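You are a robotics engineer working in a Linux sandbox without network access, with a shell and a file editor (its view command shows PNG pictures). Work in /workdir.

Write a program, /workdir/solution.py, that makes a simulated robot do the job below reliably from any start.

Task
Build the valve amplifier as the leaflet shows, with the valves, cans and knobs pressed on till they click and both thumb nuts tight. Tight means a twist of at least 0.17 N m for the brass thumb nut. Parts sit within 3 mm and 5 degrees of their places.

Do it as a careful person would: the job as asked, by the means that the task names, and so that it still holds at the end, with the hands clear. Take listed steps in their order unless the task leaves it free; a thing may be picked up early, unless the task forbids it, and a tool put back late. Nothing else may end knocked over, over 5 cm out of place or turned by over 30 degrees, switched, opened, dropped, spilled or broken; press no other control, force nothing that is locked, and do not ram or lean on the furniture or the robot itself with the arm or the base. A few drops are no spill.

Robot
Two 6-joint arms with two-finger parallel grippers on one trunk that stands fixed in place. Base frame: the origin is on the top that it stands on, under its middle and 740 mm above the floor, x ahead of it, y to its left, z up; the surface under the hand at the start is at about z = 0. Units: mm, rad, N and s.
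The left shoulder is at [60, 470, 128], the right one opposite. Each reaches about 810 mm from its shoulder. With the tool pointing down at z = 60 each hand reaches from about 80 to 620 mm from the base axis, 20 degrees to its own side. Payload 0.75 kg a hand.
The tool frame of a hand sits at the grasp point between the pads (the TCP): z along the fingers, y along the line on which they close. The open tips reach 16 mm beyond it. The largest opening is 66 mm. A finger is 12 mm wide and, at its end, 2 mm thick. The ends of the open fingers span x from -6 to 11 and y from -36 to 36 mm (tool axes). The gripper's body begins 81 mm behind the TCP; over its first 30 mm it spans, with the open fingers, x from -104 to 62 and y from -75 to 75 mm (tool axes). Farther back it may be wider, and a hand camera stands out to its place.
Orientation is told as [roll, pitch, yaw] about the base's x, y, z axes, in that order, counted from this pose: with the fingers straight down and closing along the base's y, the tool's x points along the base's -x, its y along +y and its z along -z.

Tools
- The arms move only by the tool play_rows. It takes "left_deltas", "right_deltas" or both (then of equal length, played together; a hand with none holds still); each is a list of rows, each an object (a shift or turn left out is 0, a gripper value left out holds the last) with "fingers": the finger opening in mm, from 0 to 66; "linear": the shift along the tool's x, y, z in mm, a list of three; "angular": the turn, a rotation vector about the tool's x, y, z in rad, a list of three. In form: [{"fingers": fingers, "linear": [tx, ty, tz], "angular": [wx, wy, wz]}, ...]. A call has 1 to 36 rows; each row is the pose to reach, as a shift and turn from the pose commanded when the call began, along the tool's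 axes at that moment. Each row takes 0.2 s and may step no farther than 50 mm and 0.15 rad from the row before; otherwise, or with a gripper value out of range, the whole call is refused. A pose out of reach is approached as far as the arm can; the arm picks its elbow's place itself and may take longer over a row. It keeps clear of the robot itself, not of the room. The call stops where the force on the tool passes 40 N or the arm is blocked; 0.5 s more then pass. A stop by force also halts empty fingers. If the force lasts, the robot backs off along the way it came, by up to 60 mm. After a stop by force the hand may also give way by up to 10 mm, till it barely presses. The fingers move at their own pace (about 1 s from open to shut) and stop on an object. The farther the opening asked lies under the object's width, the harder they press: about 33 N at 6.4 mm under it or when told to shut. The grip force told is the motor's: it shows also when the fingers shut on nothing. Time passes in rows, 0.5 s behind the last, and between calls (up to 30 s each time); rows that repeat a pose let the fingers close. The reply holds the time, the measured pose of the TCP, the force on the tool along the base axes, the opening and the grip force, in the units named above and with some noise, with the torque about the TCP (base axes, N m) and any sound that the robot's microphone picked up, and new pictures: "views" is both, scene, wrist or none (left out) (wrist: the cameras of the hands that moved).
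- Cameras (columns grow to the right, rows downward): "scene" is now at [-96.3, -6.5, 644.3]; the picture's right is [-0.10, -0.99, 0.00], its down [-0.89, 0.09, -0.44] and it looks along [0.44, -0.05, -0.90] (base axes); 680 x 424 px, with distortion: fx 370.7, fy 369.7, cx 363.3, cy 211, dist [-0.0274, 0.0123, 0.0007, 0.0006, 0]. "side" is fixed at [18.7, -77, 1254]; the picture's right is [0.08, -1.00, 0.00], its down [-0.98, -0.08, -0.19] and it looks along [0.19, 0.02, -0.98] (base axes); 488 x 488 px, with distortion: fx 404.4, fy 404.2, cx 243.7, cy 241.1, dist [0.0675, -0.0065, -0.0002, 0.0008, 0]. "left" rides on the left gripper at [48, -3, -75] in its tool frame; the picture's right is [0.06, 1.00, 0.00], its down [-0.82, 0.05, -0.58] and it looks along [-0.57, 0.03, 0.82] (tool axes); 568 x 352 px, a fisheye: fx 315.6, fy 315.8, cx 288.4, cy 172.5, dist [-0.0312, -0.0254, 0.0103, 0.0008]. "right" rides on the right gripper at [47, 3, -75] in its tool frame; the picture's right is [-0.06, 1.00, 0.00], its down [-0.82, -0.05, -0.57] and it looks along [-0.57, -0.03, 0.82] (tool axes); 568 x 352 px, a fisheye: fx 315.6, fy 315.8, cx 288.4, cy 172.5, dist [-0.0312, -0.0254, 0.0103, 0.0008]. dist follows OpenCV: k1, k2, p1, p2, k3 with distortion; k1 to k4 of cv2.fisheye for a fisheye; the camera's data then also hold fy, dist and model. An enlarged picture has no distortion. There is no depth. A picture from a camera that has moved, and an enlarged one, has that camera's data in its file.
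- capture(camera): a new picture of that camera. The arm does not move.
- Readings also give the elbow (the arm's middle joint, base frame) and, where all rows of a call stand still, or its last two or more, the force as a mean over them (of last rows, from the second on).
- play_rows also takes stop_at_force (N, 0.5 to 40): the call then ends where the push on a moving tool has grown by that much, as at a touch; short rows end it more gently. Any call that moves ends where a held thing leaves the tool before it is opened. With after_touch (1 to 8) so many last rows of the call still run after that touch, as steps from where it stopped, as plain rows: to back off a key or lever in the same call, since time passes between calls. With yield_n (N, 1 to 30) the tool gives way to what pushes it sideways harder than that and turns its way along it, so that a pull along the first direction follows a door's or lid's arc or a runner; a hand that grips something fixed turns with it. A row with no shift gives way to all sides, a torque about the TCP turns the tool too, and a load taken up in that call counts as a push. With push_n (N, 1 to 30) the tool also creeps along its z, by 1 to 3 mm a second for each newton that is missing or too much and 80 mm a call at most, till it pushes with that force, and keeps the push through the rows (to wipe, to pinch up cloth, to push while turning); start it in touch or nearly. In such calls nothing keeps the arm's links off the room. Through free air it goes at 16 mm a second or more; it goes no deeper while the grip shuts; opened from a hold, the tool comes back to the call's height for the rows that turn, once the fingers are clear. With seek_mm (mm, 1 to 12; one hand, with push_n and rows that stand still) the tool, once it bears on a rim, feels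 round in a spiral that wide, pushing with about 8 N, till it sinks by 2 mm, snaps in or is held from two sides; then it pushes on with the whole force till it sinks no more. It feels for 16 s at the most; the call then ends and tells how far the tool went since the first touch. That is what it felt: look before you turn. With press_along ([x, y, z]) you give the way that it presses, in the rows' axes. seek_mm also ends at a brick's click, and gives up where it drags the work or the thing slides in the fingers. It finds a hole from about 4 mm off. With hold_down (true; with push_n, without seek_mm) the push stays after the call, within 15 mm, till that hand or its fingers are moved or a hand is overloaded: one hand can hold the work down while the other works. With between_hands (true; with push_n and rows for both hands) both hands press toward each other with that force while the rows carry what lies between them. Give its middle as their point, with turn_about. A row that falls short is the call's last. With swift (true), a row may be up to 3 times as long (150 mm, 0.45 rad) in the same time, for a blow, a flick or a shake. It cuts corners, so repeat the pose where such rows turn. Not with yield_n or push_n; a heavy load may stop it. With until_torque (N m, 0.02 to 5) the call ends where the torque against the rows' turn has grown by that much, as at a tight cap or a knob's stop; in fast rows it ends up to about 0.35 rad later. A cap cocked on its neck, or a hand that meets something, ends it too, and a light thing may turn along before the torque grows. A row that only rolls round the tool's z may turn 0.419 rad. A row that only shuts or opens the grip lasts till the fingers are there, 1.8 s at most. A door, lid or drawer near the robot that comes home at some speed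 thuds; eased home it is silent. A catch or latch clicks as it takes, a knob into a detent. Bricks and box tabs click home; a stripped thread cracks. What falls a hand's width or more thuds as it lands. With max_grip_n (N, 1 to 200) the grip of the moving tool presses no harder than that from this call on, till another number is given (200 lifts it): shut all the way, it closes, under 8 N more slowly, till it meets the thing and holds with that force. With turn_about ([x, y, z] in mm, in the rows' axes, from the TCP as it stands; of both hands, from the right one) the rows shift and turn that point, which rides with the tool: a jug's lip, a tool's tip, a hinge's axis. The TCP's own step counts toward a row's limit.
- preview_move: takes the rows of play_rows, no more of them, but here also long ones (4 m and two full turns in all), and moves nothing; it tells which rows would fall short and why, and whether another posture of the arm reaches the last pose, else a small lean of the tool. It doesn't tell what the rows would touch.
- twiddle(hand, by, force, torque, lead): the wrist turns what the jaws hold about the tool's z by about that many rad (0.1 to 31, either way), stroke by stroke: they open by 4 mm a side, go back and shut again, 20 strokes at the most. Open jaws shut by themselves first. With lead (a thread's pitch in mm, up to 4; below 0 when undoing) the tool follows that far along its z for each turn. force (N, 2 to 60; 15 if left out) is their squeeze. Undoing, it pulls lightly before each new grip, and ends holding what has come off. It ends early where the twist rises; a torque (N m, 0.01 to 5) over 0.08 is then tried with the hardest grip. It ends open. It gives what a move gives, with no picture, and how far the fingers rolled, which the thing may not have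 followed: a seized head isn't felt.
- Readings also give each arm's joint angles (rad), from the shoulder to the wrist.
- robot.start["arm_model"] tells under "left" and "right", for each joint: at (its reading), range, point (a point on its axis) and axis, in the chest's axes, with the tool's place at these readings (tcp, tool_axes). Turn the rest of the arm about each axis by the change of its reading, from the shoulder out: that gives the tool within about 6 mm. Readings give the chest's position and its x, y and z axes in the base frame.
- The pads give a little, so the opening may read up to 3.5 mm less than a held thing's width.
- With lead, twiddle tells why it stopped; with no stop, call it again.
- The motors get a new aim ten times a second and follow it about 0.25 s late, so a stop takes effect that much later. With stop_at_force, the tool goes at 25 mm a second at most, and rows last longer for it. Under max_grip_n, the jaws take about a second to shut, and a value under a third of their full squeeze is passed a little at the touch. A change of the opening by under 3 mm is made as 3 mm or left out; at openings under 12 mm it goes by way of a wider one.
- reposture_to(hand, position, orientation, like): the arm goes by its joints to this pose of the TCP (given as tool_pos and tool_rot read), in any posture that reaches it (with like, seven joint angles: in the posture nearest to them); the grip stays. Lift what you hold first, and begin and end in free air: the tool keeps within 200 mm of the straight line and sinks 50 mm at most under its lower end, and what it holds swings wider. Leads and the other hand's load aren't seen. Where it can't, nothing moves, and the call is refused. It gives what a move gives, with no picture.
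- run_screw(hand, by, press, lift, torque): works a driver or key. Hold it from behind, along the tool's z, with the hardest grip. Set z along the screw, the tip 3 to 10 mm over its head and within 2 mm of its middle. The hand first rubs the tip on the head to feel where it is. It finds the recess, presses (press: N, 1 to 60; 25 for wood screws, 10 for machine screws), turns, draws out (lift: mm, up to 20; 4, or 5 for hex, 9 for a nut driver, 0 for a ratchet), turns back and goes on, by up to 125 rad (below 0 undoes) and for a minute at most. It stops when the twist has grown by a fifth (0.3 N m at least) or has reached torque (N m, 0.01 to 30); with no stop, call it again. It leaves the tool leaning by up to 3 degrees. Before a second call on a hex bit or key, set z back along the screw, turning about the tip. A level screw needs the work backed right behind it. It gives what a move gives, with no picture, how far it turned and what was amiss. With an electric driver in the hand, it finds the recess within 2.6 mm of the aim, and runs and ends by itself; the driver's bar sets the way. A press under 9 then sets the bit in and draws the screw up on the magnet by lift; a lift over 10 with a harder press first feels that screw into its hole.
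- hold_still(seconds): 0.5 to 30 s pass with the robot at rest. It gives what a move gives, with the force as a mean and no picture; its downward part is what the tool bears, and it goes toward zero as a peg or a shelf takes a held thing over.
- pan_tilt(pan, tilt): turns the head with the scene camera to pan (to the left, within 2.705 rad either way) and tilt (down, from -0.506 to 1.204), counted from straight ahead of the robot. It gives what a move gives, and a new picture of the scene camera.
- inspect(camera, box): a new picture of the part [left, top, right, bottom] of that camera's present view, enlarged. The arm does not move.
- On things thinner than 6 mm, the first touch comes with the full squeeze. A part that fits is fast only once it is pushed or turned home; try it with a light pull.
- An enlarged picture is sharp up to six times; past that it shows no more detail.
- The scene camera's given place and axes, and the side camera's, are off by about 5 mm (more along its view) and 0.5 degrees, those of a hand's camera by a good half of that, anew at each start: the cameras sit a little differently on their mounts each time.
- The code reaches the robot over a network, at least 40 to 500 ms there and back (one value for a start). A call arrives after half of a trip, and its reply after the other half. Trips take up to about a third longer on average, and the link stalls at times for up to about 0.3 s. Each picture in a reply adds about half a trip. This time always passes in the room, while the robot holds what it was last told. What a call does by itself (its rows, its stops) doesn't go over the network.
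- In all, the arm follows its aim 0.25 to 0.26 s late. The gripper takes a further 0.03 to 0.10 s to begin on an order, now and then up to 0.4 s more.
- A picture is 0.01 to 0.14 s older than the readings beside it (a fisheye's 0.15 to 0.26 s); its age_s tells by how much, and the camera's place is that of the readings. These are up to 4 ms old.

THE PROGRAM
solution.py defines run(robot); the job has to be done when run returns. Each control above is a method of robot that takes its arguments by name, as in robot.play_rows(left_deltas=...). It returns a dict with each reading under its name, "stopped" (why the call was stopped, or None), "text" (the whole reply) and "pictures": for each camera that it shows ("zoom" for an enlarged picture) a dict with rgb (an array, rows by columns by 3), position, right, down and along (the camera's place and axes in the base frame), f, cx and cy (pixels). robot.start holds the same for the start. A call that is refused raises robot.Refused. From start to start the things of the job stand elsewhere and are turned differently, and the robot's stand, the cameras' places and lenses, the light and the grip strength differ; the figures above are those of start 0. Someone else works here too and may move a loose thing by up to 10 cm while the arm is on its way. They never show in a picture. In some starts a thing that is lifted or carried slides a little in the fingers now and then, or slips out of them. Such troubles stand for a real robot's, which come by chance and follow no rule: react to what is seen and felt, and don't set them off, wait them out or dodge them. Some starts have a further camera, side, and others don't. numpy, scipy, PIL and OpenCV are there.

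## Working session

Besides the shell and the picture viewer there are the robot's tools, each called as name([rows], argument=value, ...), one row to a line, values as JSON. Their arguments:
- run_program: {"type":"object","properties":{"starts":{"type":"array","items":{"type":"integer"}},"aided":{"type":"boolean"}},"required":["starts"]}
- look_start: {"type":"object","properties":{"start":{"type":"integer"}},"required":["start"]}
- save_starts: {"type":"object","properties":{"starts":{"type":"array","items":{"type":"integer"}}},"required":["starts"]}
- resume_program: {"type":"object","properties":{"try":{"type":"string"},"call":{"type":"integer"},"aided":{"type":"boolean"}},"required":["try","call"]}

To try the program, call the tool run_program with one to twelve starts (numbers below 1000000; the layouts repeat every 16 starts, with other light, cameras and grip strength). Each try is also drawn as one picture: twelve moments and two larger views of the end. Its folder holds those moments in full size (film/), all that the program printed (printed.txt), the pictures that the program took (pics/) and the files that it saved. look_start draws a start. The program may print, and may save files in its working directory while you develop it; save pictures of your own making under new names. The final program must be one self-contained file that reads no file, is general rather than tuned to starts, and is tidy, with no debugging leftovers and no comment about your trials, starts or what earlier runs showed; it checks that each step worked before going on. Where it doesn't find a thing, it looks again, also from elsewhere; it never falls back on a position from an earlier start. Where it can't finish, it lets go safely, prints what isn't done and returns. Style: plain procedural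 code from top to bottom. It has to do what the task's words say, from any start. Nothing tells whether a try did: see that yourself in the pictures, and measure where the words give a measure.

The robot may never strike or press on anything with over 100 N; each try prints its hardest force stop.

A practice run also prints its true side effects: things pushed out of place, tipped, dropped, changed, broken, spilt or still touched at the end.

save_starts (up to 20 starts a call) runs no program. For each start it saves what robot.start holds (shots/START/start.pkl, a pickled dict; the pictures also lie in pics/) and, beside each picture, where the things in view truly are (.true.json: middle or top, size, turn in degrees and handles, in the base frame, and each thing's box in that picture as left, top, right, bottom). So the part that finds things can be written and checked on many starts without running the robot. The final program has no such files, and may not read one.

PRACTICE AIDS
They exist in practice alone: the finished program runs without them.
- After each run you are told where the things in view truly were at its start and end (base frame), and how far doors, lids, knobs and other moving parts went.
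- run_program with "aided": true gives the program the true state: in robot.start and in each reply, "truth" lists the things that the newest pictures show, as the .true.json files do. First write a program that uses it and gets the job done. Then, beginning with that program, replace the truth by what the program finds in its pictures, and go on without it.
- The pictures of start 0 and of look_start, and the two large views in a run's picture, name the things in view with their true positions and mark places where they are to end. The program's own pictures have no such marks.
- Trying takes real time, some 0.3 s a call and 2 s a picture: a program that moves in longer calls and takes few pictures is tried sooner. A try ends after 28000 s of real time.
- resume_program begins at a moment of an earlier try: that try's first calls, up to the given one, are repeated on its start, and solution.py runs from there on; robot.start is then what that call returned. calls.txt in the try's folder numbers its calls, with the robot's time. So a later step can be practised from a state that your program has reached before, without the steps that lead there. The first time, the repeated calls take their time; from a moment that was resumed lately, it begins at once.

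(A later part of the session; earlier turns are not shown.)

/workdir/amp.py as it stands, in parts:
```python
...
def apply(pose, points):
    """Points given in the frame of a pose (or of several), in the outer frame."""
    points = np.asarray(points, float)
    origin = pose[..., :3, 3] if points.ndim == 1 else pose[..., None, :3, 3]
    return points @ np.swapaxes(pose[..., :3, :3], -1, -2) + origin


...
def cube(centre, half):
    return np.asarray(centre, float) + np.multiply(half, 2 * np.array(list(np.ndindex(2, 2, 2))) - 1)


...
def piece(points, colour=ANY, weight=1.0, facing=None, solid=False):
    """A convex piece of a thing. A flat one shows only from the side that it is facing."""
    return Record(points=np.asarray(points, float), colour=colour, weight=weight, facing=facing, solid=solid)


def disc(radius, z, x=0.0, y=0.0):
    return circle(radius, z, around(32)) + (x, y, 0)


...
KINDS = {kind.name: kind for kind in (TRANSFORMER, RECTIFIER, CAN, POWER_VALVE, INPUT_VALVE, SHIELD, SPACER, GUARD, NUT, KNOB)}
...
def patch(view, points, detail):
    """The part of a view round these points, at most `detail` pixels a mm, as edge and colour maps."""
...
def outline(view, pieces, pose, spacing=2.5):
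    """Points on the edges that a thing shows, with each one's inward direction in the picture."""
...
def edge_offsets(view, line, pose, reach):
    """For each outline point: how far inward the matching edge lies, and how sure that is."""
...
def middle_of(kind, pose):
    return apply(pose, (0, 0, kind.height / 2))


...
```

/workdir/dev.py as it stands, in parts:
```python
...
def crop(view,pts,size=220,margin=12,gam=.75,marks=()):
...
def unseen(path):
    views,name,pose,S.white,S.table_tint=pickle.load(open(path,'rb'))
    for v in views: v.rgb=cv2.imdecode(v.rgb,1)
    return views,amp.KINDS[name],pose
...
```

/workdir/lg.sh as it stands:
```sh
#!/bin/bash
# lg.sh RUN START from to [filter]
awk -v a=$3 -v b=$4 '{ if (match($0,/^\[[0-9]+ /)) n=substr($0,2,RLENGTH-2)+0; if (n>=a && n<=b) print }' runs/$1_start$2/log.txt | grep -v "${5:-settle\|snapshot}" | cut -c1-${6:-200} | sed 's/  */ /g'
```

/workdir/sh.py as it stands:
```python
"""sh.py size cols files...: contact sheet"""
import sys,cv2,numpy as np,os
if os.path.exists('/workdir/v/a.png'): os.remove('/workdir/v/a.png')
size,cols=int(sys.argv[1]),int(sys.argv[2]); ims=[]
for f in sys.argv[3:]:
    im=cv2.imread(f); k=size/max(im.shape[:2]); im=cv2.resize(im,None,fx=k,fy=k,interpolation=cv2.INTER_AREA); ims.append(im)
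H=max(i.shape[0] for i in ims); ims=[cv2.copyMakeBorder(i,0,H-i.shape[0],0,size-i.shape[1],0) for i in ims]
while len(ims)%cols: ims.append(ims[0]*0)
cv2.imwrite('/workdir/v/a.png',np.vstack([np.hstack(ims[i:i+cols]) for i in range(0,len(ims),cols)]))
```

```bash
cd /workdir && d=runs/024_start1/seen; python3 sh.py 300 4 $d/0155_examine0.jpg $d/0163_last0.jpg $d/0169_held0.jpg $d/0174_held0.jpg $d/0180_meet0.jpg $d/0191_held0.jpg $d/0194_held0.jpg $d/0194_held1.jpg; sed -n 165,205p runs/024_start1/acts.txt | cut -c1-220
```

```text
165 play_rows {'left_deltas': 2} t=326.5 p=[78.8, -103.0, 65.5] F=[0.4, -1.8, 2.0] w=46.0 g=0.1 stop=None 
166 play_rows {'left_deltas': 5, 'stop_at_force': 12} t=329.0 p=[82.8, -103.8, 26.3] F=[-0.4, -2.3, 1.5] w=46.0 g=0.0 stop=None 
167 play_rows {'left_deltas': 1, 'fingers': 0.0} t=330.3 p=[81.1, -103.0, 22.6] F=[-0.9, -0.2, 3.1] w=28.9 g=33.0 stop=None 
168 play_rows {'left_deltas': 5} t=332.1 p=[82.2, -102.1, 64.4] F=[-0.2, -3.3, -0.8] w=28.9 g=32.8 stop=None 
169 inspect {'camera': 'left', 'box': [182, 0, 431, 303]}
170 play_rows {'left_deltas': 30} t=341.0 p=[412.4, 92.3, 138.1] F=[0.3, -0.4, 0.8] w=28.9 g=33.4 stop=None 
171 play_rows {'left_deltas': 6} t=343.0 p=[417.4, 99.5, 119.9] F=[0.1, -0.4, -0.2] w=28.5 g=33.4 stop=None 
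172 play_rows {'left_deltas': 6} t=344.9 p=[416.8, 99.7, 120.4] F=[0.6, -0.1, 1.5] w=28.5 g=33.2 stop=None 
173 play_rows {'left_deltas': 6} t=346.9 p=[415.4, 100.8, 117.7] F=[-0.1, -0.2, 0.7] w=28.5 g=33.0 stop=None 
174 inspect {'camera': 'left', 'box': [178, 0, 463, 326]}
175 play_rows {'right_deltas': 18, 'fingers': 66.0} t=352.1 p=[386.8, 30.8, 225.6] F=[-2.3, -3.7, -1.1] w=65.7 g=0.1 stop=None 
176 play_rows {'right_deltas': 6} t=354.0 p=[396.5, 52.4, 193.2] F=[-0.3, -0.3, 2.0] w=65.7 g=0.0 stop=None 
177 play_rows {'right_deltas': 6} t=356.0 p=[396.1, 51.9, 191.9] F=[-0.2, -1.4, 0.1] w=65.7 g=0.0 stop=None 
178 play_rows {'right_deltas': 6} t=357.9 p=[396.5, 53.0, 194.1] F=[0.0, 1.1, 1.5] w=65.7 g=0.1 stop=None 
179 play_rows {'right_deltas': 6} t=359.9 p=[395.4, 52.6, 192.6] F=[1.0, 0.5, 1.6] w=65.7 g=0.2 stop=None 
180 inspect {'camera': 'right', 'box': [182, 0, 376, 205]}
181 play_rows {'right_deltas': 1, 'fingers': 44.2} t=361.6 p=[394.6, 53.1, 192.1] F=[1.3, 2.2, 1.1] w=44.8 g=0.1 stop=None 
182 play_rows {'right_deltas': 6} t=363.6 p=[398.4, 55.7, 185.8] F=[0.5, -0.4, 1.3] w=44.8 g=0.2 stop=None 
183 play_rows {'right_deltas': 6} t=365.5 p=[397.5, 56.4, 186.0] F=[0.6, 0.6, 0.7] w=44.8 g=0.2 stop=None 
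184 play_rows {'right_deltas': 6} t=367.5 p=[399.7, 55.3, 184.3] F=[-1.6, -1.7, 0.2] w=44.8 g=0.0 stop=None 
185 play_rows {'right_deltas': 6} t=369.4 p=[397.6, 56.8, 184.3] F=[0.0, -0.5, 1.9] w=44.8 g=0.0 stop=None 
186 play_rows {'right_deltas': 5, 'stop_at_force': 12} t=371.8 p=[409.1, 75.7, 156.1] F=[-3.1, -5.0, -0.4] w=44.8 g=0.1 stop=None 
187 play_rows {'right_deltas': 1, 'fingers': 0.0} t=373.2 p=[409.6, 76.3, 156.7] F=[-0.3, -2.8, 0.3] w=29.3 g=33.6 stop=None 
188 play_rows {'left_deltas': 1, 'fingers': 40.5} t=374.3 p=[415.2, 102.7, 112.7] F=[-2.7, 0.8, -0.3] w=40.7 g=0.0 stop=None 
189 play_rows {'left_deltas': 5} t=376.1 p=[416.0, 137.6, 143.1] F=[3.9, -2.9, -0.9] w=40.7 g=0.1 stop=None 
190 play_rows {'left_deltas': 18} t=380.6 p=[229.0, 467.6, 307.4] F=[3.1, -1.1, 2.0] w=40.7 g=0.1 stop=None 
191 inspect {'camera': 'right', 'box': [166, 7, 400, 265]}
192 play_rows {'right_deltas': 13} t=385.1 p=[386.1, -149.1, 168.3] F=[4.6, 3.6, 0.4] w=29.3 g=33.3 stop=None 
193 inspect {'camera': 'right', 'box': [160, 3, 406, 236]}
194 inspect {'camera': 'scene', 'box': [389, 146, 420, 192]}
195 play_rows {'right_deltas': 6} t=388.3 p=[383.8, -149.2, 162.1] F=[0.5, 0.1, 1.7] w=29.3 g=32.8 stop=None 
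196 play_rows {'right_deltas': 6} t=390.3 p=[384.4, -148.9, 159.9] F=[1.2, -0.3, 1.9] w=29.3 g=33.3 stop=None 
197 play_rows {'right_deltas': 6} t=392.2 p=[384.0, -150.7, 160.1] F=[1.0, 0.5, 1.0] w=29.3 g=33.0 stop=None 
198 play_rows {'right_deltas': 6} t=394.2 p=[384.5, -149.1, 160.8] F=[-0.4, -0.9, 0.0] w=29.3 g=32.6 stop=None 
199 play_rows {'right_deltas': 3, 'stop_at_force': 10} t=395.8 p=[382.8, -150.8, 151.6] F=[-2.1, -3.2, -1.9] w=29.3 g=33.3 stop=stopped in row 2 (right hand): the force on the tool changed by as much as  
200 play_rows {'right_deltas': 8, 'push_n': 8, 'press_along': [-0.11317001277436453, 0.0049657896924023975, 0.9935632285573883]} t=398.1 p=[384.7, -149.8, 150.9] F=[-1.2, -1.9, 1.6] w=29.3 g=32.4 stop=None 
201 play_rows {'right_deltas': 8, 'push_n': 8, 'press_along': [-0.10457479373373108, -0.0043267290412600775, 0.9945076128071376], 'seek_mm': 3} t=411.0 p=[387.2, -157.3, 138.1] F=[0.9, 0.8, 3.2] w=29.3 g=32.9 stop=stoppe
202 play_rows {'right_deltas': 10, 'push_n': 28, 'press_along': [-0.11224039202581024, -0.0043108446152020094, 0.9936717320204876]} t=413.8 p=[388.8, -156.7, 111.6] F=[0.2, 1.2, 3.9] w=28.9 g=33.0 stop=None 
203 play_rows {'right_deltas': 8, 'push_n': 1.5, 'press_along': [-0.09885148625489935, -0.014921360332949666, 0.9949903198880939]} t=416.1 p=[388.5, -156.6, 111.0] F=[-1.2, -1.4, 3.2] w=28.9 g=33.2 stop=None 
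204 play_rows {'right_deltas': 1, 'fingers': 40.9} t=417.3 p=[388.0, -156.3, 110.5] F=[-1.3, -0.2, 0.1] w=41.0 g=0.1 stop=None 
205 play_rows {'right_deltas': 5} t=419.0 p=[394.7, -161.1, 152.3] F=[-1.1, -0.1, -2.4] w=41.0 g=0.0 stop=None 
```

View /workdir/v/a.png

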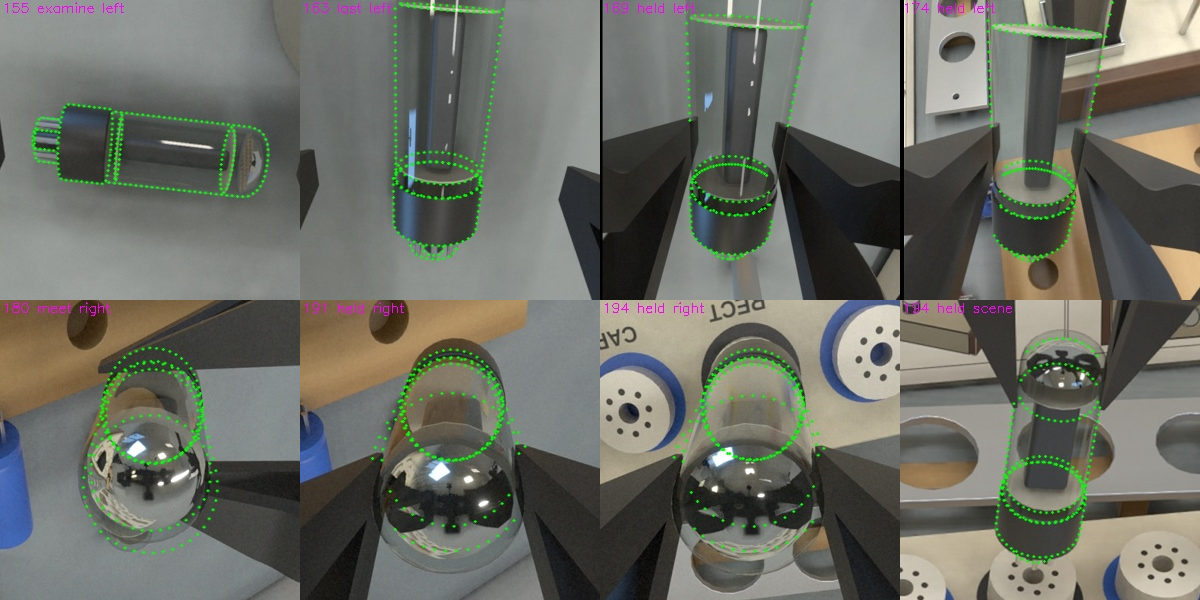

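```bash
cd /workdir && cat > t1.py <<'E'
from dev import *; from amp import *
import glob
ims=[]
want={}
for f in sorted(glob.glob('runs/024_start[014]/seen/*.pkl')):
    tag=f.split('_')[-1][:-4]
    if tag not in('examine','held'): continue
    vs,k,pose=unseen(f)
    if 'valve' not in k.name or not k.plugs_in: continue
    key=(k.name,tag,vs[0].camera if tag=='held' else '',len(vs))
    if key in want or (tag=='held' and len(vs)==1): continue
    want[key]=1
    print(f,key)
    ims.append(crop(vs[0],apply(pose,np.concatenate([p.points for p in k.shape])),480,4))
ims=ims[:6]
cv2.imwrite('v/a.png',np.vstack([np.hstack(ims[0::2]),np.hstack(ims[1::2])])[...,::-1])
E
python3 t1.py
```

```text
runs/024_start0/seen/0138_examine.pkl ('rectifier valve', 'examine', '', 2)
runs/024_start0/seen/0175_held.pkl ('rectifier valve', 'held', 'right', 2)
runs/024_start0/seen/0317_examine.pkl ('power valve', 'examine', '', 2)
runs/024_start0/seen/0357_held.pkl ('power valve', 'held', 'right', 2)
runs/024_start0/seen/0440_examine.pkl ('input valve', 'examine', '', 2)
runs/024_start0/seen/0480_held.pkl ('input valve', 'held', 'right', 2)
```

View /workdir/v/a.png

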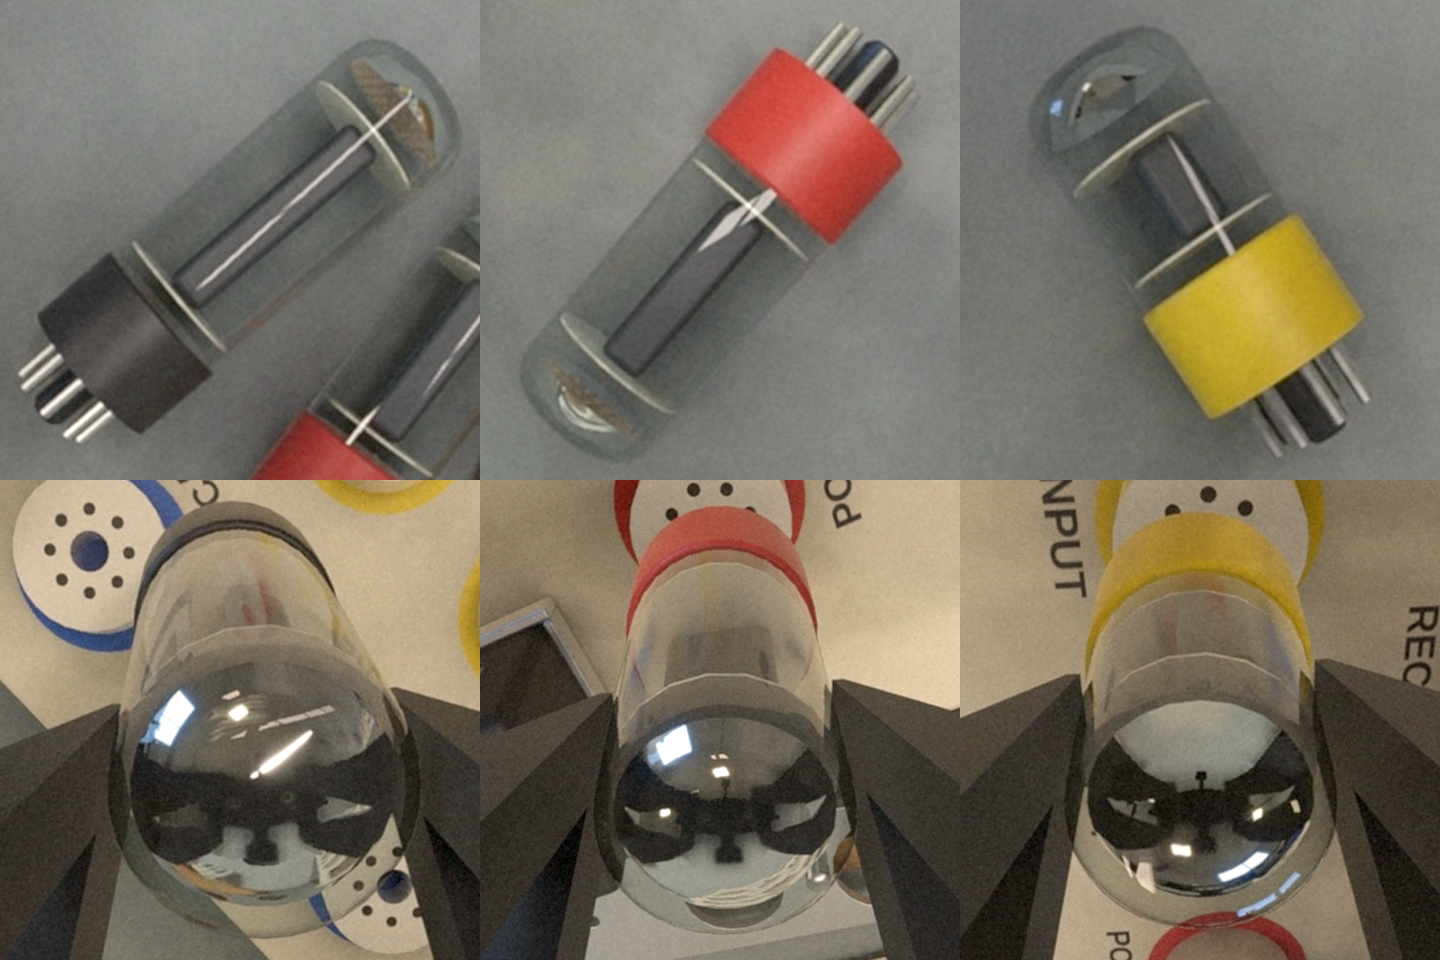

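```bash
cd /workdir && cat > t1.py <<'E'
from dev import *; from amp import *
import glob,collections
sets=collections.defaultdict(list)
for f in sorted(glob.glob('runs/024_start[02456]/seen/*.pkl')):
    tag=f.split('_')[-1][:-4]
    if tag not in('examine','held','last','seated'): continue
    vs,k,pose=unseen(f)
    if 'valve' not in k.name or not k.plugs_in: continue
    if tag=='held' and vs[0].camera=='right' and len(vs)==1: continue
    ps=[patch(v,cube(middle_of(k,pose),k.height/2+15),4.0) for v in vs if v.camera!='scene']
    sets[k.name]+=[(p,pose,tag) for p in ps if p]
def dome(r,c,b): return np.concatenate([disc(r*np.cos(a),c+b*np.sin(a)) for a in np.linspace(-1.3,1.3,9)])
def sc(items,pc):
    tot=[]
    for p,pose,tag in items:
        l=outline(p,[pc],pose)
        if len(l.points)>5: tot.append(edge_offsets(p,l,pose,1.5)[1].mean())
    return np.mean(tot)
for name,items in sets.items():
    k=KINDS[name]; items=items[:24]
    best=max((sc(items,piece(dome(r,k.height-c,b))),r,c,b) for r in np.arange(10.5,13.6,.5) for c in (6,7,8,9) for b in (3,4,5,6))
    _,r0,c0,b0=best
    best=max((sc(items,piece(dome(r,k.height-c,b))),r,c,b) for r in r0+np.array([-.25,0,.25]) for c in c0+np.array([-.5,0,.5]) for b in b0+np.array([-.5,0,.5]))
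    print(name,len(items),'glass',k.width/2,best)
    for z0 in (36,k.height-15.5):
        print('  mica',z0,max((round(sc(items,piece(disc(r,z))),3),r,z) for r in k.width/2-np.arange(0,2,.25) for z in z0+np.arange(-2,2.1,.5)))
E
python3 t1.py
```

```text
rectifier valve 24 glass 15.1 (np.float64(0.41073237573650884), np.float64(12.75), np.float64(9.5), np.float64(3.5))
  mica 36 (np.float64(0.5), np.float64(14.1), np.float64(36.0))
  mica 83.5 (np.float64(0.494), np.float64(14.35), np.float64(83.5))
power valve 24 glass 14.6 (np.float64(0.42791351917107495), np.float64(12.5), np.float64(8.5), np.float64(4.5))
  mica 36 (np.float64(0.472), np.float64(13.85), np.float64(36.0))
  mica 73.5 (np.float64(0.434), np.float64(14.1), np.float64(73.5))
input valve 24 glass 13.6 (np.float64(0.385688221269788), np.float64(11.5), np.float64(8.5), np.float64(6.0))
  mica 36 (np.float64(0.523), np.float64(12.85), np.float64(36.0))
  mica 53.5 (np.float64(0.554), np.float64(12.85), np.float64(53.5))
```

```bash
cd /workdir && ./lg.sh 024 7 95 145 "settle\|snapshot\|survey"; sed -n 116,124p runs/024_start7/acts.txt | cut -c1-260; echo; ./lg.sh 024 6 112 135 "settle\|snapshot\|survey"; sed -n 116,120p runs/024_start6/acts.txt | cut -c1-200;  sed -n 617,623p runs/024_start6/acts.txt | cut -c1-200; ls runs/024_start7/film
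```

```text
[95 190s] pushed 1.50 {} 0.00 [ 1.36 -1.33 0.76] None [-0.4, -0.8, 1.4] 51.60 0
[99 195s] travel right [ 240.85 -473.71 304.89] ways 1 lack 0 [18.83 54. ]
[101 200s] seated output transformer [0.56 0.34] [-1.02 1. 0.93 0. -0.01 -0. ] [0.44, 0.45, 0.19, 0.18] 0
[101 200s] ===== 1 output transformer
[101 200s] grip right to fit it [ 0. 0. 42. 0. -0. 1.57] room 9.35 9.35 17.00 cost 0.00 reach 0.39 0
[101 200s] travel right [ 603.86 -379.33 146.08] ways 1 lack 0 [54. 54.]
[104 206s] travel right [ 537.92 -388.46 123.86] ways 1 lack 0 [54. 54.]
[107 212s] examined output transformer 0.52 [ 604.82 -368.54 25.02] [-1.04 0.26 0.02] [-0.02 -0. 1. ]
[109 212s] grip right to fit it [ 0. 0. 42. 0. -0. 1.57] room 12.19 12.19 26.00 cost 0.00 reach 0.41 20
[109 212s] travel right [ 606.26 -374.61 102.66] ways 1 lack 0 [54. 29.36]
[115 226s] last look 0.51 [-0.09 0.01 0.05]
[118 232s] descended [-0.03 -0.05 -0.5 ] [-1.08 7.64 -1.46] None
[119 234s] closed right 51.60 [ 0.12 -0.14 41.7 -0. -0. 1.57]
[121 236s] held right [0.71] [ 0.22 0.36 -0.9 -0.01 0. 0. ] [0.71, 0.71, 0.71, 0.72]
[121 236s] turn 19.08 13.29 0.49 [ 0.67 0.23 1.75 0.02 1.15 -2.49]
[121 236s] travel right [ 379.36 -218.67 115.81] ways 15 lack -0.16 [20.81 28. ]
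[122 239s] TROUBLE output transformer the hand was stopped on its way
[125 243s] travel right [ 240.85 -473.71 304.89] ways 1 lack 0 [54. 54.]
[135 248s] grip right to fit it [ 0. 0. 42. 0. 0.39 0. ] room -5.76 -5.76 -5.76 cost 7.80 reach 0.25 0
[135 248s] travel right [ 669.67 -375.83 140.99] ways 1 lack 0 [54. 24.51]
[138 286s] travel right [ 632.77 -381.09 122.34] ways 1 lack 0 [24.51 39.72]
[141 292s] examined output transformer 0.28 [ 700.55 -359.16 25.02] [-1.98 1.05 0.02] [ 0.02 -0. 1. ]
[141 292s] TROUBLE output transformer the output transformer is not where it was seen
[143 296s] travel right [ 240.85 -473.71 304.89] ways 1 lack 0 [54. 54.]
116 play_rows {'right_deltas': 1, 'fingers': 66.0} t=228.0 p=[597.1, -372.2, 83.9] F=[-2.2, -0.5, -0.1] w=63.8 g=0.0 stop=None 
117 play_rows {'right_deltas': 2} t=229.2 p=[596.9, -373.0, 76.7] F=[7.1, 0.9, 1.1] w=63.8 g=0.0 stop=None 
118 play_rows {'right_deltas': 5, 'stop_at_force': 12} t=232.3 p=[597.5, -372.0, 41.5] F=[1.4, 1.0, 2.5] w=63.8 g=0.1 stop=None 
119 play_rows {'right_deltas': 1, 'fingers': 0.0} t=234.2 p=[597.3, -371.7, 40.7] F=[1.1, 0.7, 8.0] w=51.6 g=33.2 stop=None 
120 play_rows {'right_deltas': 5} t=236.1 p=[593.8, -372.1, 67.2] F=[-1.4, 0.1, -6.8] w=51.6 g=33.0 stop=None 
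121 inspect {'camera': 'right', 'box': [119, 3, 454, 263]}
122 play_rows {'right_deltas': 23} t=239.4 p=[576.5, -375.9, 281.4] F=[-0.9, 0.8, -2.0] w=0.0 g=23.8 stop=stopped in row 5 (right hand): the held thing left the tool; the commanded  heard: thud
123 play_rows {'right_deltas': 1, 'fingers': 12.0} t=240.6 p=[577.0, -375.8, 280.9] F=[5.4, 1.0, 3.2] w=11.9 g=0.1 stop=None 
124 play_rows {'right_deltas': 5} t=242.4 p=[558.8, -378.9, 324.8] F=[-5.4, -0.8, -4.9] w=11.9 g=0.1 stop=None 

[112 179s] last look 0.48 [0.11 0.12 0.07]
[115 184s] descended [ 0.35 -0.43 -1.92] [ 2.84 1.62 -9.93] None
[116 185s] closed right 51.80 [-0.41 -0.1 42.72 0. -0. -1.56]
[118 187s] held right [0.67] [ 0.37 -0.73 -1.12 0.01 0. -0. ] [0.67, 0.67, 0.67, 0.67]
[118 187s] turn 20.28 14.55 0.49 [ 0.67 0.23 1.76 0.01 1.13 -2.49]
[118 187s] travel right [ 382.02 -217.73 116.61] ways 5 lack 0 [20.48 28. ]
[119 188s] TROUBLE output transformer the hand was stopped on its way
[122 192s] travel right [ 239.37 -469.59 303.62] ways 1 lack 0 [54. 54.]
[132 195s] grip right to fit it [ 0. 0. 42. 0. -0. 3.14] room 54.00 17.00 17.00 cost 0.00 reach 0.74 0
[132 195s] travel right [ 509.34 -507.83 147.41] ways 1 lack 0 [54. 54.]
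[135 227s] travel right [ 432.38 -502.81 129.66] ways 1 lack 0 [54. 54.]
116 play_rows {'right_deltas': 1, 'fingers': 0.0} t=185.0 p=[493.9, -492.8, 41.8] F=[1.5, 0.3, 9.3] w=51.8 g=32.3 stop=None 
117 play_rows {'right_deltas': 5} t=186.6 p=[492.8, -492.7, 75.3] F=[0.1, 0.1, -6.2] w=51.8 g=33.1 stop=None 
118 inspect {'camera': 'right', 'box': [106, 0, 460, 278]}
119 play_rows {'right_deltas': 23} t=188.3 p=[493.0, -485.1, 131.5] F=[1.3, -1.0, -2.7] w=0.0 g=0.1 stop=stopped in row 4 (right hand): the held thing left the tool; the commanded  
120 play_rows {'right_deltas': 1, 'fingers': 12.0} t=189.2 p=[492.5, -485.0, 131.6] F=[-2.6, -0.4, -1.5] w=12.1 g=0.0 stop=None 
617 play_rows {'left_deltas': 1, 'fingers': 39.3} t=1106.9 p=[245.3, 124.5, 95.5] F=[-1.5, 1.2, 0.8] w=39.4 g=0.0 stop=None 
618 play_rows {'left_deltas': 5} t=1108.5 p=[263.2, 156.6, 118.8] F=[0.6, -1.0, -2.1] w=39.4 g=0.0 stop=None 
619 play_rows {'left_deltas': 27} t=1114.5 p=[231.1, 469.8, 300.8] F=[2.2, -0.9, -1.2] w=39.4 g=0.1 stop=None 
620 inspect {'camera': 'right', 'box': [174, 21, 413, 270]}
621 play_rows {'right_deltas': 15} t=1119.0 p=[304.7, -128.5, 138.6] F=[-1.9, -1.4, -0.4] w=0.0 g=19.2 stop=stopped in row 15 (right hand): the held thing left the tool; the commanded 
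622 play_rows {'right_deltas': 1, 'fingers': 12.0} t=1120.0 p=[304.8, -128.6, 138.4] F=[0.3, -0.9, -0.3] w=12.1 g=0.0 stop=None 
623 play_rows {'right_deltas': 5} t=1121.5 p=[307.0, -129.7, 186.8] F=[-0.1, 0.0, -2.7] w=12.1 g=0.1 stop=None 
00_0s.png
01_23s.png
02_41s.png
03_62s.png
04_81s.png
05_104s.png
06_166s.png
07_200s.png
08_234s.png
09_301s.png
10_386s.png
11_507s.png
```

```bash
cd /workdir && ls runs/024_start6/film runs/024_start6/pics | tr '\n' ' ' | cut -c1-600; python3 sh.py 600 2 runs/024_start7/film/11*.png runs/024_start7/seen/0141_examine1.jpg runs/024_start6/film/11*.png runs/024_start6/seen/0640_examine0.jpg
```

```text
runs/024_start6/film: 00_0s.png 01_39s.png 02_79s.png 03_146s.png 04_226s.png 05_312s.png 06_431s.png 07_593s.png 08_814s.png 09_954s.png 10_1119s.png 11_1289s.png  runs/024_start6/pics: 000_left.json 000_left.png 000_right.json 000_right.png 000_scene.json 000_scene.png 000_side.json 000_side.png 006_scene.json 006_scene.png 007_zoom.json 007_zoom.png 008_zoom.json 008_zoom.png 009_zoom.json 009_zoom.png 010_zoom.json 010_zoom.png 011_zoom.json 011_zoom.png 012_zoom.json 012_zoom.png 013_zoom.json 013_zoom.png 014_zoom.json 014_zoom.png 015_zoom.json 015_zoom.png 016_zoom.json 016_zoom.png 01
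```

View /workdir/v/a.png

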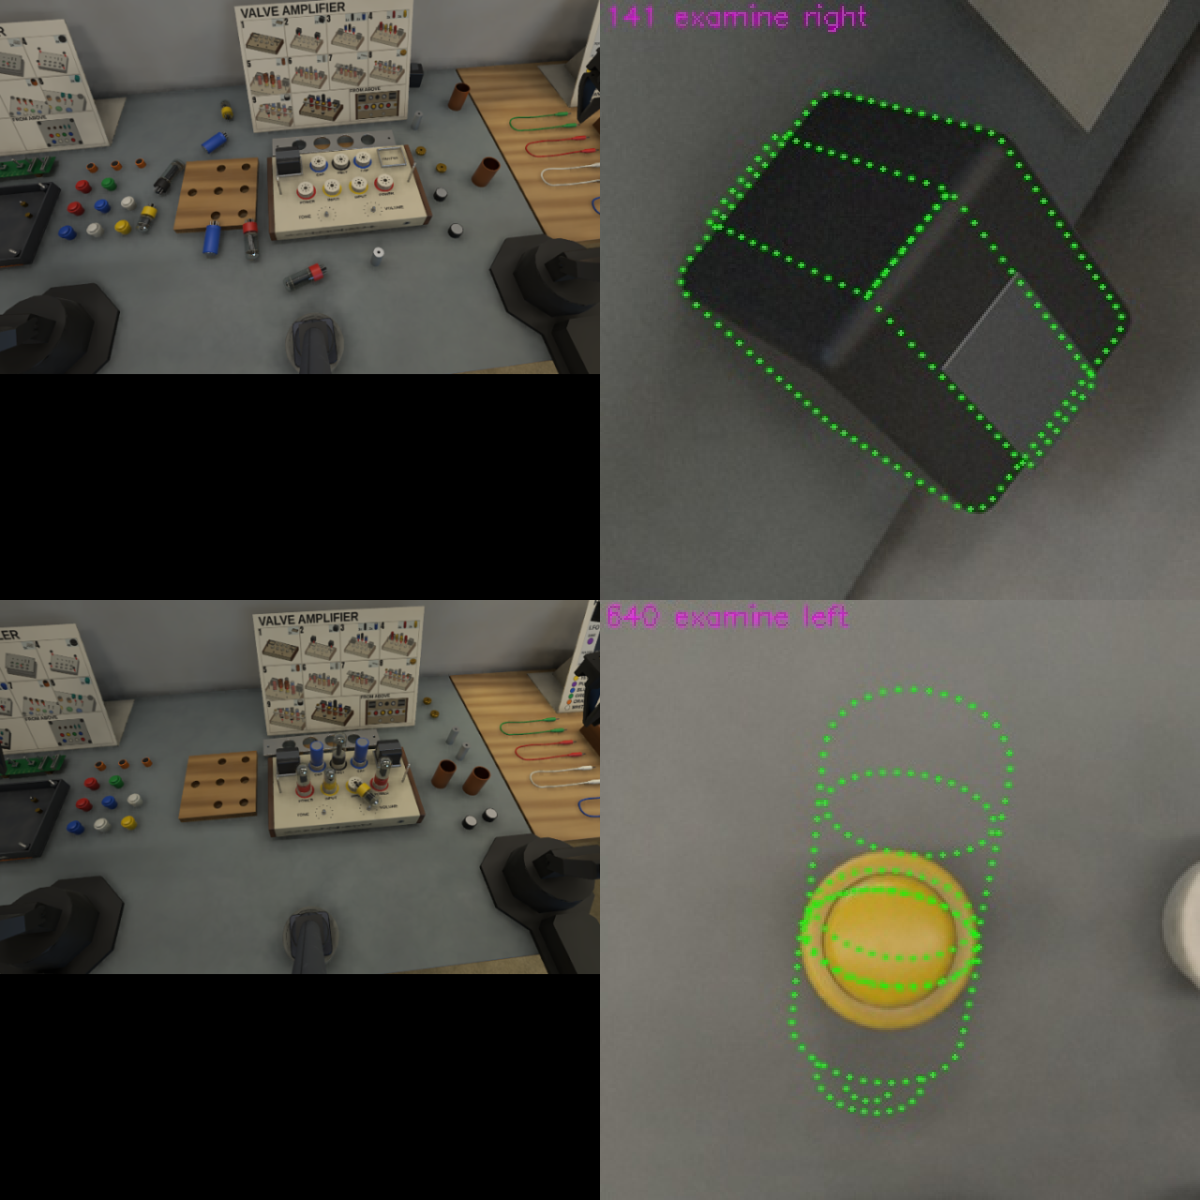

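```bash
cd /workdir && ./lg.sh 024 2 400 470 "settle\|snapshot\|survey\|travel" 170; echo; ./lg.sh 024 2 565 610 "settle\|snapshot\|survey\|travel" 170; d=runs/024_start2/seen; ls $d | grep jpg | awk -F_ '$1>=400 && $1<=470 || $1>=565 && $1<=610' | tr '\n' ' '
```

```text
[404 850s] seated power valve [0.36 0.41] [-0.17 -0.39 0.16 -0. 0. 0. ] [0.38, 0.34, 0.2, 0.18] 1
[404 850s] ===== 6 power valve
[404 850s] grip left to move it [ 1.63 2.82 71.33 -0.5 0.86 0.96] room 24.56 24.56 35.14 cost 22.00 reach 0.45 0
[410 862s] examined power valve 0.09 [480.41 198.92 20.38] [-11.2 29.82 -32.12] [ 0.13 0.97 -0.2 ]
[410 862s] TROUBLE power valve the power valve is not where it was seen
[422 872s] grip left to hand it over [-9.2 3.92 36. -2. 0.41 2. ] room 8.14 8.14 17.00 cost 4.20 reach 0.24 0
[428 907s] examined power valve 0.46 [627.32 165.77 15.09] [-2.22 -1.32 -0.35] [ 0.13 0.99 -0.05]
[430 907s] grip left to hand it over [-9.42 3.36 26. -0.27 -1.55 -0.27] room 5.69 5.69 31.79 cost 3.72 reach 0.24 19
[436 924s] last look 0.42 [-0.12 0.26 0.68]
[439 930s] descended [ 3.84 -4.31 -7.13] [12.76 11.46 -5.55] None
[439 930s] TROUBLE power valve the fingers met something before they were round the power valve
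[451 938s] grip left to hand it over [-9.2 3.92 36. -2. 0.41 2. ] room 8.61 8.61 17.00 cost 4.20 reach 0.24 0
[457 977s] examined power valve 0.41 [626.98 166.02 16.15] [-2.52 -1. 0.68] [ 0.13 0.99 -0.05]
[459 977s] grip left to hand it over [-8.31 5.57 26. -1.89 0.57 1.89] room 10.63 10.63 35.34 cost 3.72 reach 0.25 37
[465 995s] last look 0.45 [ 0.32 -0.02 -0.56]
[468 1001s] descended [-0.29 -0.54 -0.01] [-0.84 -5.66 -4.36] None
[469 1002s] closed left 29.40 [-25.38 -1.18 9.64 -1.88 -0.58 1.89]

[570 1232s] seated input valve [0.35 0.37] [ 0.15 -0.25 0.21 0.01 -0. -0. ] [0.36, 0.35, 0.22, 0.21] 1
[570 1232s] ===== 8 input valve
[570 1232s] grip left to hand it over [-10. 0.02 21. -2.22 0. 2.22] room 54.00 17.00 17.00 cost 1.08 reach 0.58 0
[576 1244s] examined input valve 0.59 [485.94 239.27 14.95] [-2.2 -0.77 0.48] [ 0.15 0.99 -0.01]
[578 1244s] grip left to hand it over [-6. -0.04 21. 0.01 -1.57 0.01] room 54.00 -2.75 0.44 cost 1.08 reach 0.58 1375
[584 1260s] last look 0.44 [-0.03 -0.01 0.02]
[587 1267s] descended [ 2.78 2.63 -15.61] [-12.08 5.73 4.49] stopped in row 4 (
[587 1267s] TROUBLE input valve the fingers met something before they were round the input valve
[600 1275s] grip left to hand it over [-10. 0.02 21. -2.22 0. 2.22] room 54.00 17.00 17.00 cost 1.07 reach 0.58 0
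[606 1306s] examined input valve 0.55 [485.88 239.11 14.94] [-2.25 -0.95 0.47] [0.15 0.99 0. ]
[608 1306s] grip left to hand it over [-6. 0.11 21. -2.21 0.02 2.21] room 54.00 -2.75 0.43 cost 1.07 reach 0.58 1344
0404_seated0.jpg 0404_seated1.jpg 0410_examine0.jpg 0410_examine1.jpg 0428_examine0.jpg 0428_examine1.jpg 0436_last0.jpg 0457_examine0.jpg 0457_examine1.jpg 0465_last0.jpg 0570_seated0.jpg 0570_seated1.jpg 0576_examine0.jpg 0576_examine1.jpg 0584_last0.jpg 0606_examine0.jpg 0606_examine1.jpg 
```

```bash
cd /workdir && d=runs/024_start2/seen; e=runs/024_start3/seen; ./lg.sh 024 3 130 262 "settle\|snapshot\|survey\|travel" 170; ls $e | grep jpg | awk -F_ '$1>=130' | tr '\n' ' '; sed -n 436,440p runs/024_start2/acts.txt | cut -c1-200;  python3 sh.py 300 4 $d/0410_examine0.jpg $d/0428_examine0.jpg $d/0428_examine1.jpg $d/0436_last0.jpg $d/0576_examine0.jpg $d/0576_examine1.jpg $d/0584_last0.jpg runs/024_start2/film/00*
```

```text
[134 246s] seated output transformer [0.51 0.53] [ 0.81 0.26 0.03 -0. 0. 0. ] [0.52, 0.52, 0.27, 0.16] 0
[134 246s] ===== 2 rectifier valve
[134 246s] grip left to hand it over [-10. 0.01 21. -2.22 0. 2.22] room 4.15 4.15 4.28 cost 1.17 reach 0.64 0
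[140 261s] examined rectifier valve 0.19 [511.98 335.66 15.97] [12.9 5.79 0.02] [-0.88 -0.46 0.04]
[140 261s] TROUBLE rectifier valve the rectifier valve is not where it was seen
[152 271s] grip left to hand it over [-10. -0.03 21. 0. -1.57 0. ] room 7.44 7.44 15.48 cost 1.21 reach 0.29 0
[158 311s] examined rectifier valve 0.42 [507.18 107.76 16.86] [-0.66 -0.79 0.87] [ 0.64 0.77 -0.01]
[160 311s] grip left to hand it over [-9.78 0.57 57.99 -0.04 -1.37 -0.05] room 0.02 -0.70 0.91 cost 5.12 reach 0.27 944
[166 326s] last look 0.57 [ 0.04 -0.01 -0.06]
[169 332s] descended [ 3.63 -2.64 -5. ] [12.82 6.67 10.22] None
[169 332s] TROUBLE rectifier valve the fingers met something before they were round the rectifier valve
[181 339s] grip left to hand it over [-6. -0.02 31. 2.22 0. -2.22] room 7.12 7.12 14.26 cost 1.55 reach 0.22 0
[187 379s] examined rectifier valve 0.41 [513.34 102.34 16.72] [-0.44 -0.53 0.75] [0.63 0.77 0. ]
[189 379s] grip left to hand it over [-9.36 3.52 51. -2.03 0.37 2.03] room 8.76 2.71 8.29 cost 2.55 reach 0.20 928
[195 395s] last look 0.40 [-0.34 0.21 0.79]
[198 402s] descended [-3.96 1.16 -4.62] [-8.27 -5.84 6.01] None
[198 402s] TROUBLE rectifier valve the fingers met something before they were round the rectifier valve
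[210 409s] grip left to hand it over [-9.81 1.96 26. -0.15 -1.57 -0.15] room 7.42 7.42 14.25 cost 3.17 reach 0.43 0
[216 448s] examined rectifier valve 0.39 [513.23 102.46 17.3 ] [-0.54 -0.46 1.33] [ 0.63 0.78 -0. ]
[218 448s] grip left to hand it over [-9.79 -2.03 26. 0.16 -1.56 0.16] room 5.68 -0.46 8.13 cost 2.05 reach 0.19 795
[222 461s] last look 0.42 [-0.13 0.05 0.02]
[225 467s] descended [3.96 0.37 0.28] [1.26 6.38 3.23] None
[226 468s] closed left 30.30 [21.91 -0.36 9.56 0.16 1.56 0.16]
[228 470s] held left [0.51] [-0.22 -0.29 0.36 0. -0. -0. ] [0.51, 0.52, 0.42, 0.52]
[228 470s] meeting 621 [346.88 163.43 116.26] [-0.39 -0.57 -0.72] [ 0.73 0.28 -0.63] gap 30.41 room 54.00 0.35 1.68
[234 486s] held left [0.37] [ 0.18 1.22 -0.07 -0. 0.01 -0. ] [0.37, 0.23, 0.23, 0.3]
[240 501s] right sees 0.24 [ 1.57 -1.42 -0.12 0.01 0.01 -0. ]
[246 513s] reached [-0.66 -0.62 -0.38] [ 7.65 1.3 -3.09] None
[247 514s] closed right 29.20 [ 0. 1.51 86.53 -0.01 0.01 2.1 ]
[251 523s] held right [0.19] [ 1.14 -1.51 0.02 -0. -0.01 -0. ] [0.19, 0.17, 0.15, 0.16]
[251 523s] TROUBLE rectifier valve the rectifier valve cannot be made out in the right hand
[261 530s] set down right for left [175. 10. 16.] -70.10 [ 0.87 0.5 -0.01]
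[261 530s] TROUBLE rectifier valve there is no free place to put the rectifier valve down
0134_seated0.jpg 0134_seated1.jpg 0140_examine0.jpg 0140_examine1.jpg 0158_examine0.jpg 0158_examine1.jpg 0166_last0.jpg 0187_examine0.jpg 0187_examine1.jpg 0195_last0.jpg 0216_examine0.jpg 0216_examine1.jpg 0222_last0.jpg 0228_held0.jpg 0234_held0.jpg 0240_meet0.jpg 0251_held0.jpg 436 inspect {'camera': 'left', 'box': [201, 0, 378, 258]}
437 play_rows {'left_deltas': 1, 'fingers': 46.4} t=925.9 p=[604.0, 157.8, 60.9] F=[-5.7, 3.9, -1.3] w=46.7 g=0.0 stop=None 
438 play_rows {'left_deltas': 2} t=927.2 p=[609.6, 154.4, 61.6] F=[-7.0, 4.7, -0.3] w=46.7 g=0.0 stop=None 
439 play_rows {'left_deltas': 5, 'stop_at_force': 12} t=929.8 p=[622.9, 149.2, 32.1] F=[-7.9, 5.7, 3.7] w=46.7 g=0.0 stop=None 
440 play_rows {'left_deltas': 1, 'fingers': 58.7} t=931.5 p=[623.2, 149.1, 34.0] F=[2.6, -1.6, 1.0] w=58.6 g=0.1 stop=None 
```

View /workdir/v/a.png

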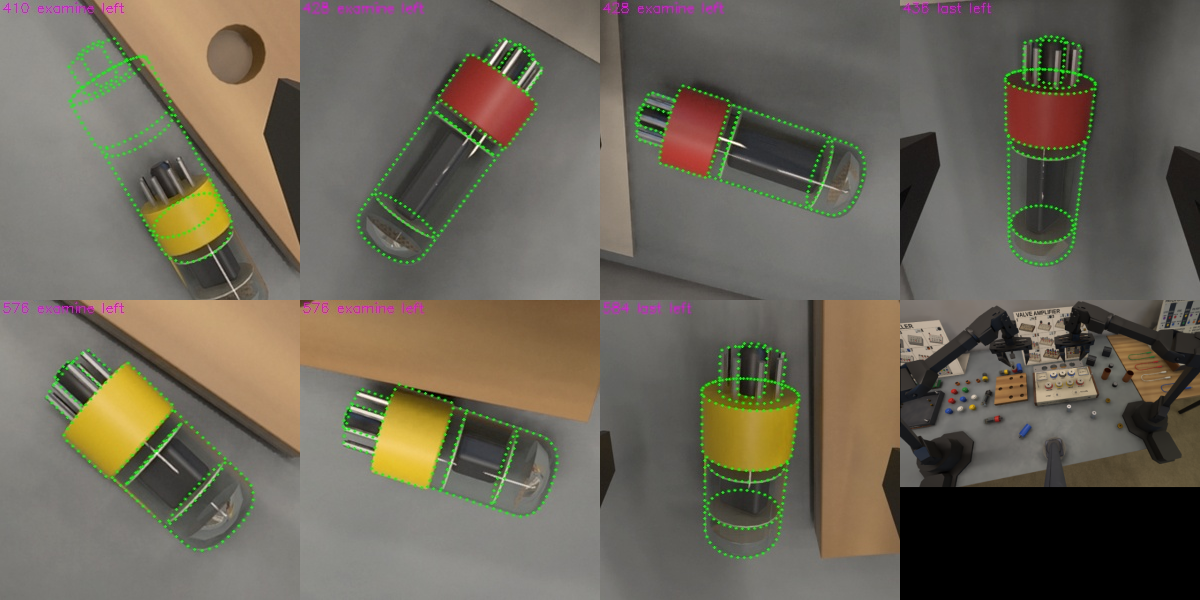

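```bash
cd /workdir && ./lg.sh 024 1 555 660 "settle\|snapshot\|survey\|travel" 170; echo;  ./lg.sh 024 5 150 200 "settle\|snapshot\|survey\|travel" 170 | head -24
```

```text
[557 1129s] pushed 30 {} 0.00 [ 309.93 -183.22 136.99] None [-0.7, -0.3, 33.2] 12.50 0
[558 1131s] pushed 1.50 {} 0.00 [ 305.79 -188.38 137.25] None [-1.0, -2.4, 4.1] 12.50 0
[563 1138s] seated input valve [0.15 0.23] [-0.78 -0.36 2.72 0.01 -0.02 -0. ] [0.19, 0.16, 0.1, 0.12] 0
[563 1138s] ===== 9 valve shield
[563 1138s] grip right to fit it [ 0. 0. 60. 0. -0. 0.] room 36.79 17.00 17.00 cost 0.00 reach 0.33 0
[563 1138s] grip right to fit it [ 0. 0. 60. 0. -0. 0.] room 18.87 17.00 17.00 cost 0.00 reach 0.51 0
[569 1148s] examined valve shield 0.74 [ 230.28 -469.63 33. ] [ 0.28 -0.01 0. ] [-0. -0. 1.]
[571 1148s] grip right to fit it [ 0. 0. 60. 0. -0. 0.26] room 34.13 34.13 50.66 cost 0.00 reach 0.33 81
[577 1160s] last look 0.62 [-0.11 -0. -0.02]
[580 1165s] descended [ 0.19 -0.46 -1.23] [-0.75 0.89 5.62] None
[581 1167s] closed right 38.40 [-0.63 0.48 60.13 0. -0. 0.26]
[583 1169s] held right [0.59] [ 0.04 -0.64 0.16 0. -0. -0. ] [0.59, 0.25, 0.2, 0.2]
[583 1169s] turn 10.56 4.27 0.61 [ 0.96 0.28 1.6 0. 1.24 -1.25]
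[586 1175s] held right [0.57 0.46] [-1.25 0.85 0.09 -0. 0. -0. ] [0.51, 0.51, 0.51, 0.52]
[591 1188s] lowered [0.91 0.43 0.18] stopped in row 8 ( [-0.7, 0.2, 0.0]
[592 1190s] pushed 8 {} 0.00 [ 1.61 -0.75 0.26] None [-0.1, -0.7, 5.4] 38.40 0
[593 1193s] pushed 1.50 {} 0.00 [ 1.61 -0.75 0.26] None [0.8, 0.3, 5.0] 38.40 0
[599 1202s] seated valve shield [0.64 0.52] [-1.03 0.04 0.42 0. -0. 0.01] [0.58, 0.58, 0.17, 0.12] 0
[599 1202s] ===== 10 valve shield
[599 1202s] grip right to fit it [ 0. 0. 60. 0. -0. 0.] room 18.87 17.00 17.00 cost 0.00 reach 0.51 0
[605 1213s] examined valve shield 0.58 [ 584.06 -440.45 33.09] [-1.68 0.62 0.09] [-0.01 -0.01 1. ]
[607 1213s] grip right to fit it [ 0. 0. 60. -0. -0. -0.26] room 9.22 9.22 17.00 cost 0.00 reach 0.52 0
[613 1226s] last look 0.60 [0.02 0.11 0.06]
[616 1232s] descended [-0.62 -0.69 -0.09] [ 2.94 3.36 -1.84] None
[617 1233s] closed right 38.80 [ 0.19 0.65 58.09 -0. -0. -0.26]
[619 1235s] held right [0.5] [ 0.09 -0.49 -0.63 0. 0. -0. ] [0.5, 0.5, 0.15, 0.16]
[619 1235s] turn 10.71 6.90 0.68 [0.87 0.14 1.82 0.01 1.17 1.79]
[622 1240s] held right [0.49 0.18] [-0.46 -0.76 0.5 0. 0. 0. ] [0.33, 0.33, 0.33, 0.33]
[627 1252s] lowered [-4.15 -0.59 34.64] stopped in row 5 ( [-2.6, -1.4, -1.7]
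[628 1254s] pushed 8 {} 0.00 [-6.33 2.29 32.99] None [-2.7, 0.1, 7.1] 38.00 0
[629 1271s] pushed 8 {'seek_mm': 3} 0.00 [-11.94 0.47 27.71] None [-2.4, 9.2, 10.0] 38.00 0
[630 1277s] pushed 8 {} 0.14 [-7.51 -1.56 29.03] None [-2.7, 2.9, 6.1] 38.00 0
[631 1286s] pushed 8 {'seek_mm': 5} 0.00 [-7.63 0.98 21.32] stopped in row 8 ( [1.0, 0.5, 0.1] 38.00 0
[632 1288s] pushed 1.50 {} 0.00 [-7.89 1.73 21.1 ] None [-0.1, 0.8, 1.8] 38.00 0
[633 1291s] TROUBLE valve shield the valve shield does not go into its seat
[644 1295s] set down right for right [155. 35. 33.] 67.00 [-0. -0. -1.]
[650 1313s] held right [0.48] [ 3.48 0.65 -2.52 -0. -0.31 -0. ] [0.19, 0.47, 0.46, 0.48]

[151 317s] lowered [-0.25 -0.12 0.56] stopped in row 3 ( [-0.8, -0.6, -1.7]
[152 319s] pushed 8 {} 0.00 [-0.42 -0.01 0.56] None [0.1, -0.5, -1.4] 51.80 0
[153 322s] pushed 1.50 {} 0.00 [-0.39 -0.03 0.57] None [-0.8, -0.6, 0.0] 51.80 0
[159 330s] seated output transformer [0.56 0.43] [ 0.5 -0.17 0.88 -0.01 -0. -0. ] [0.49, 0.49, 0.44, 0.12] 0
[159 330s] ===== 2 rectifier valve
[159 330s] grip left to fit it [ 0. 0. 87. -0.15 -0.37 -0.78] room 54.00 47.92 47.92 cost 7.80 reach 0.51 0
[159 330s] grip right to move it [-2.82 -1.63 81.33 0.25 -0.93 0.48] room 54.00 45.14 45.14 cost 22.00 reach 0.18 0
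[165 342s] examined rectifier valve 0.33 [488.13 139.6 49.51] [ 6.66 0.86 -7.99] [-0.01 0. 1. ]
[167 342s] grip left to fit it [ 0. 0. 87. -0.1 -0.38 -0.52] room 54.00 39.93 43.07 cost 7.80 reach 0.49 1673
[173 357s] last look 0.39 [ 0.16 -0.04 0.01]
[176 363s] descended [ 1.14 -1.11 1.84] [-0.04 7.33 2.35] None
[177 364s] closed left 29.40 [32.97 0.6 78.5 -0.1 0.38 -0.52]
[179 366s] held left [0.42] [-0.63 -0.23 -0.91 -0. 0.01 0. ] [0.42, 0.43, 0.43, 0.27]
[179 366s] turn 54.00 -6.94 0.38 [-1.26 0.68 0.92 0.12 1.13 -0.22]
[182 370s] held left [0.36 0.45] [ 2.2 -0.05 -1.03 -0. -0.02 0. ] [0.41, 0.4, 0.4, 0.41]
[187 382s] lowered [ 0.15 -0.49 1.84] None [1.2, -7.1, 5.3]
[188 384s] pushed 8 {} 0.00 [ 1.35 -1.37 1.74] None [0.2, -3.3, 8.3] 29.00 0
[189 387s] pushed 28 {} 0.00 [10.83 -7. 1.15] None [-4.5, 7.8, 28.4] 29.00 0
[190 390s] pushed 1.50 {} 0.00 [ 6.66 -4.45 1.39] None [-2.2, 6.2, 4.3] 29.00 0
[193 395s] CRASH d, pose) - RUN_UP, **options)
 ~~~~~~^^^^^^^^^^^^^^^^^^^^^^^^^^^^^^^^^^^^^^^^^^^^^^^^^^
 if not follow(hand, [*way, goal], **options):
 ~~~~~~^^^^^^^^^^^^^^^^^^^^^^^^^^^^^^^
 File "/workdir/amp.py", line 234, in follow
```

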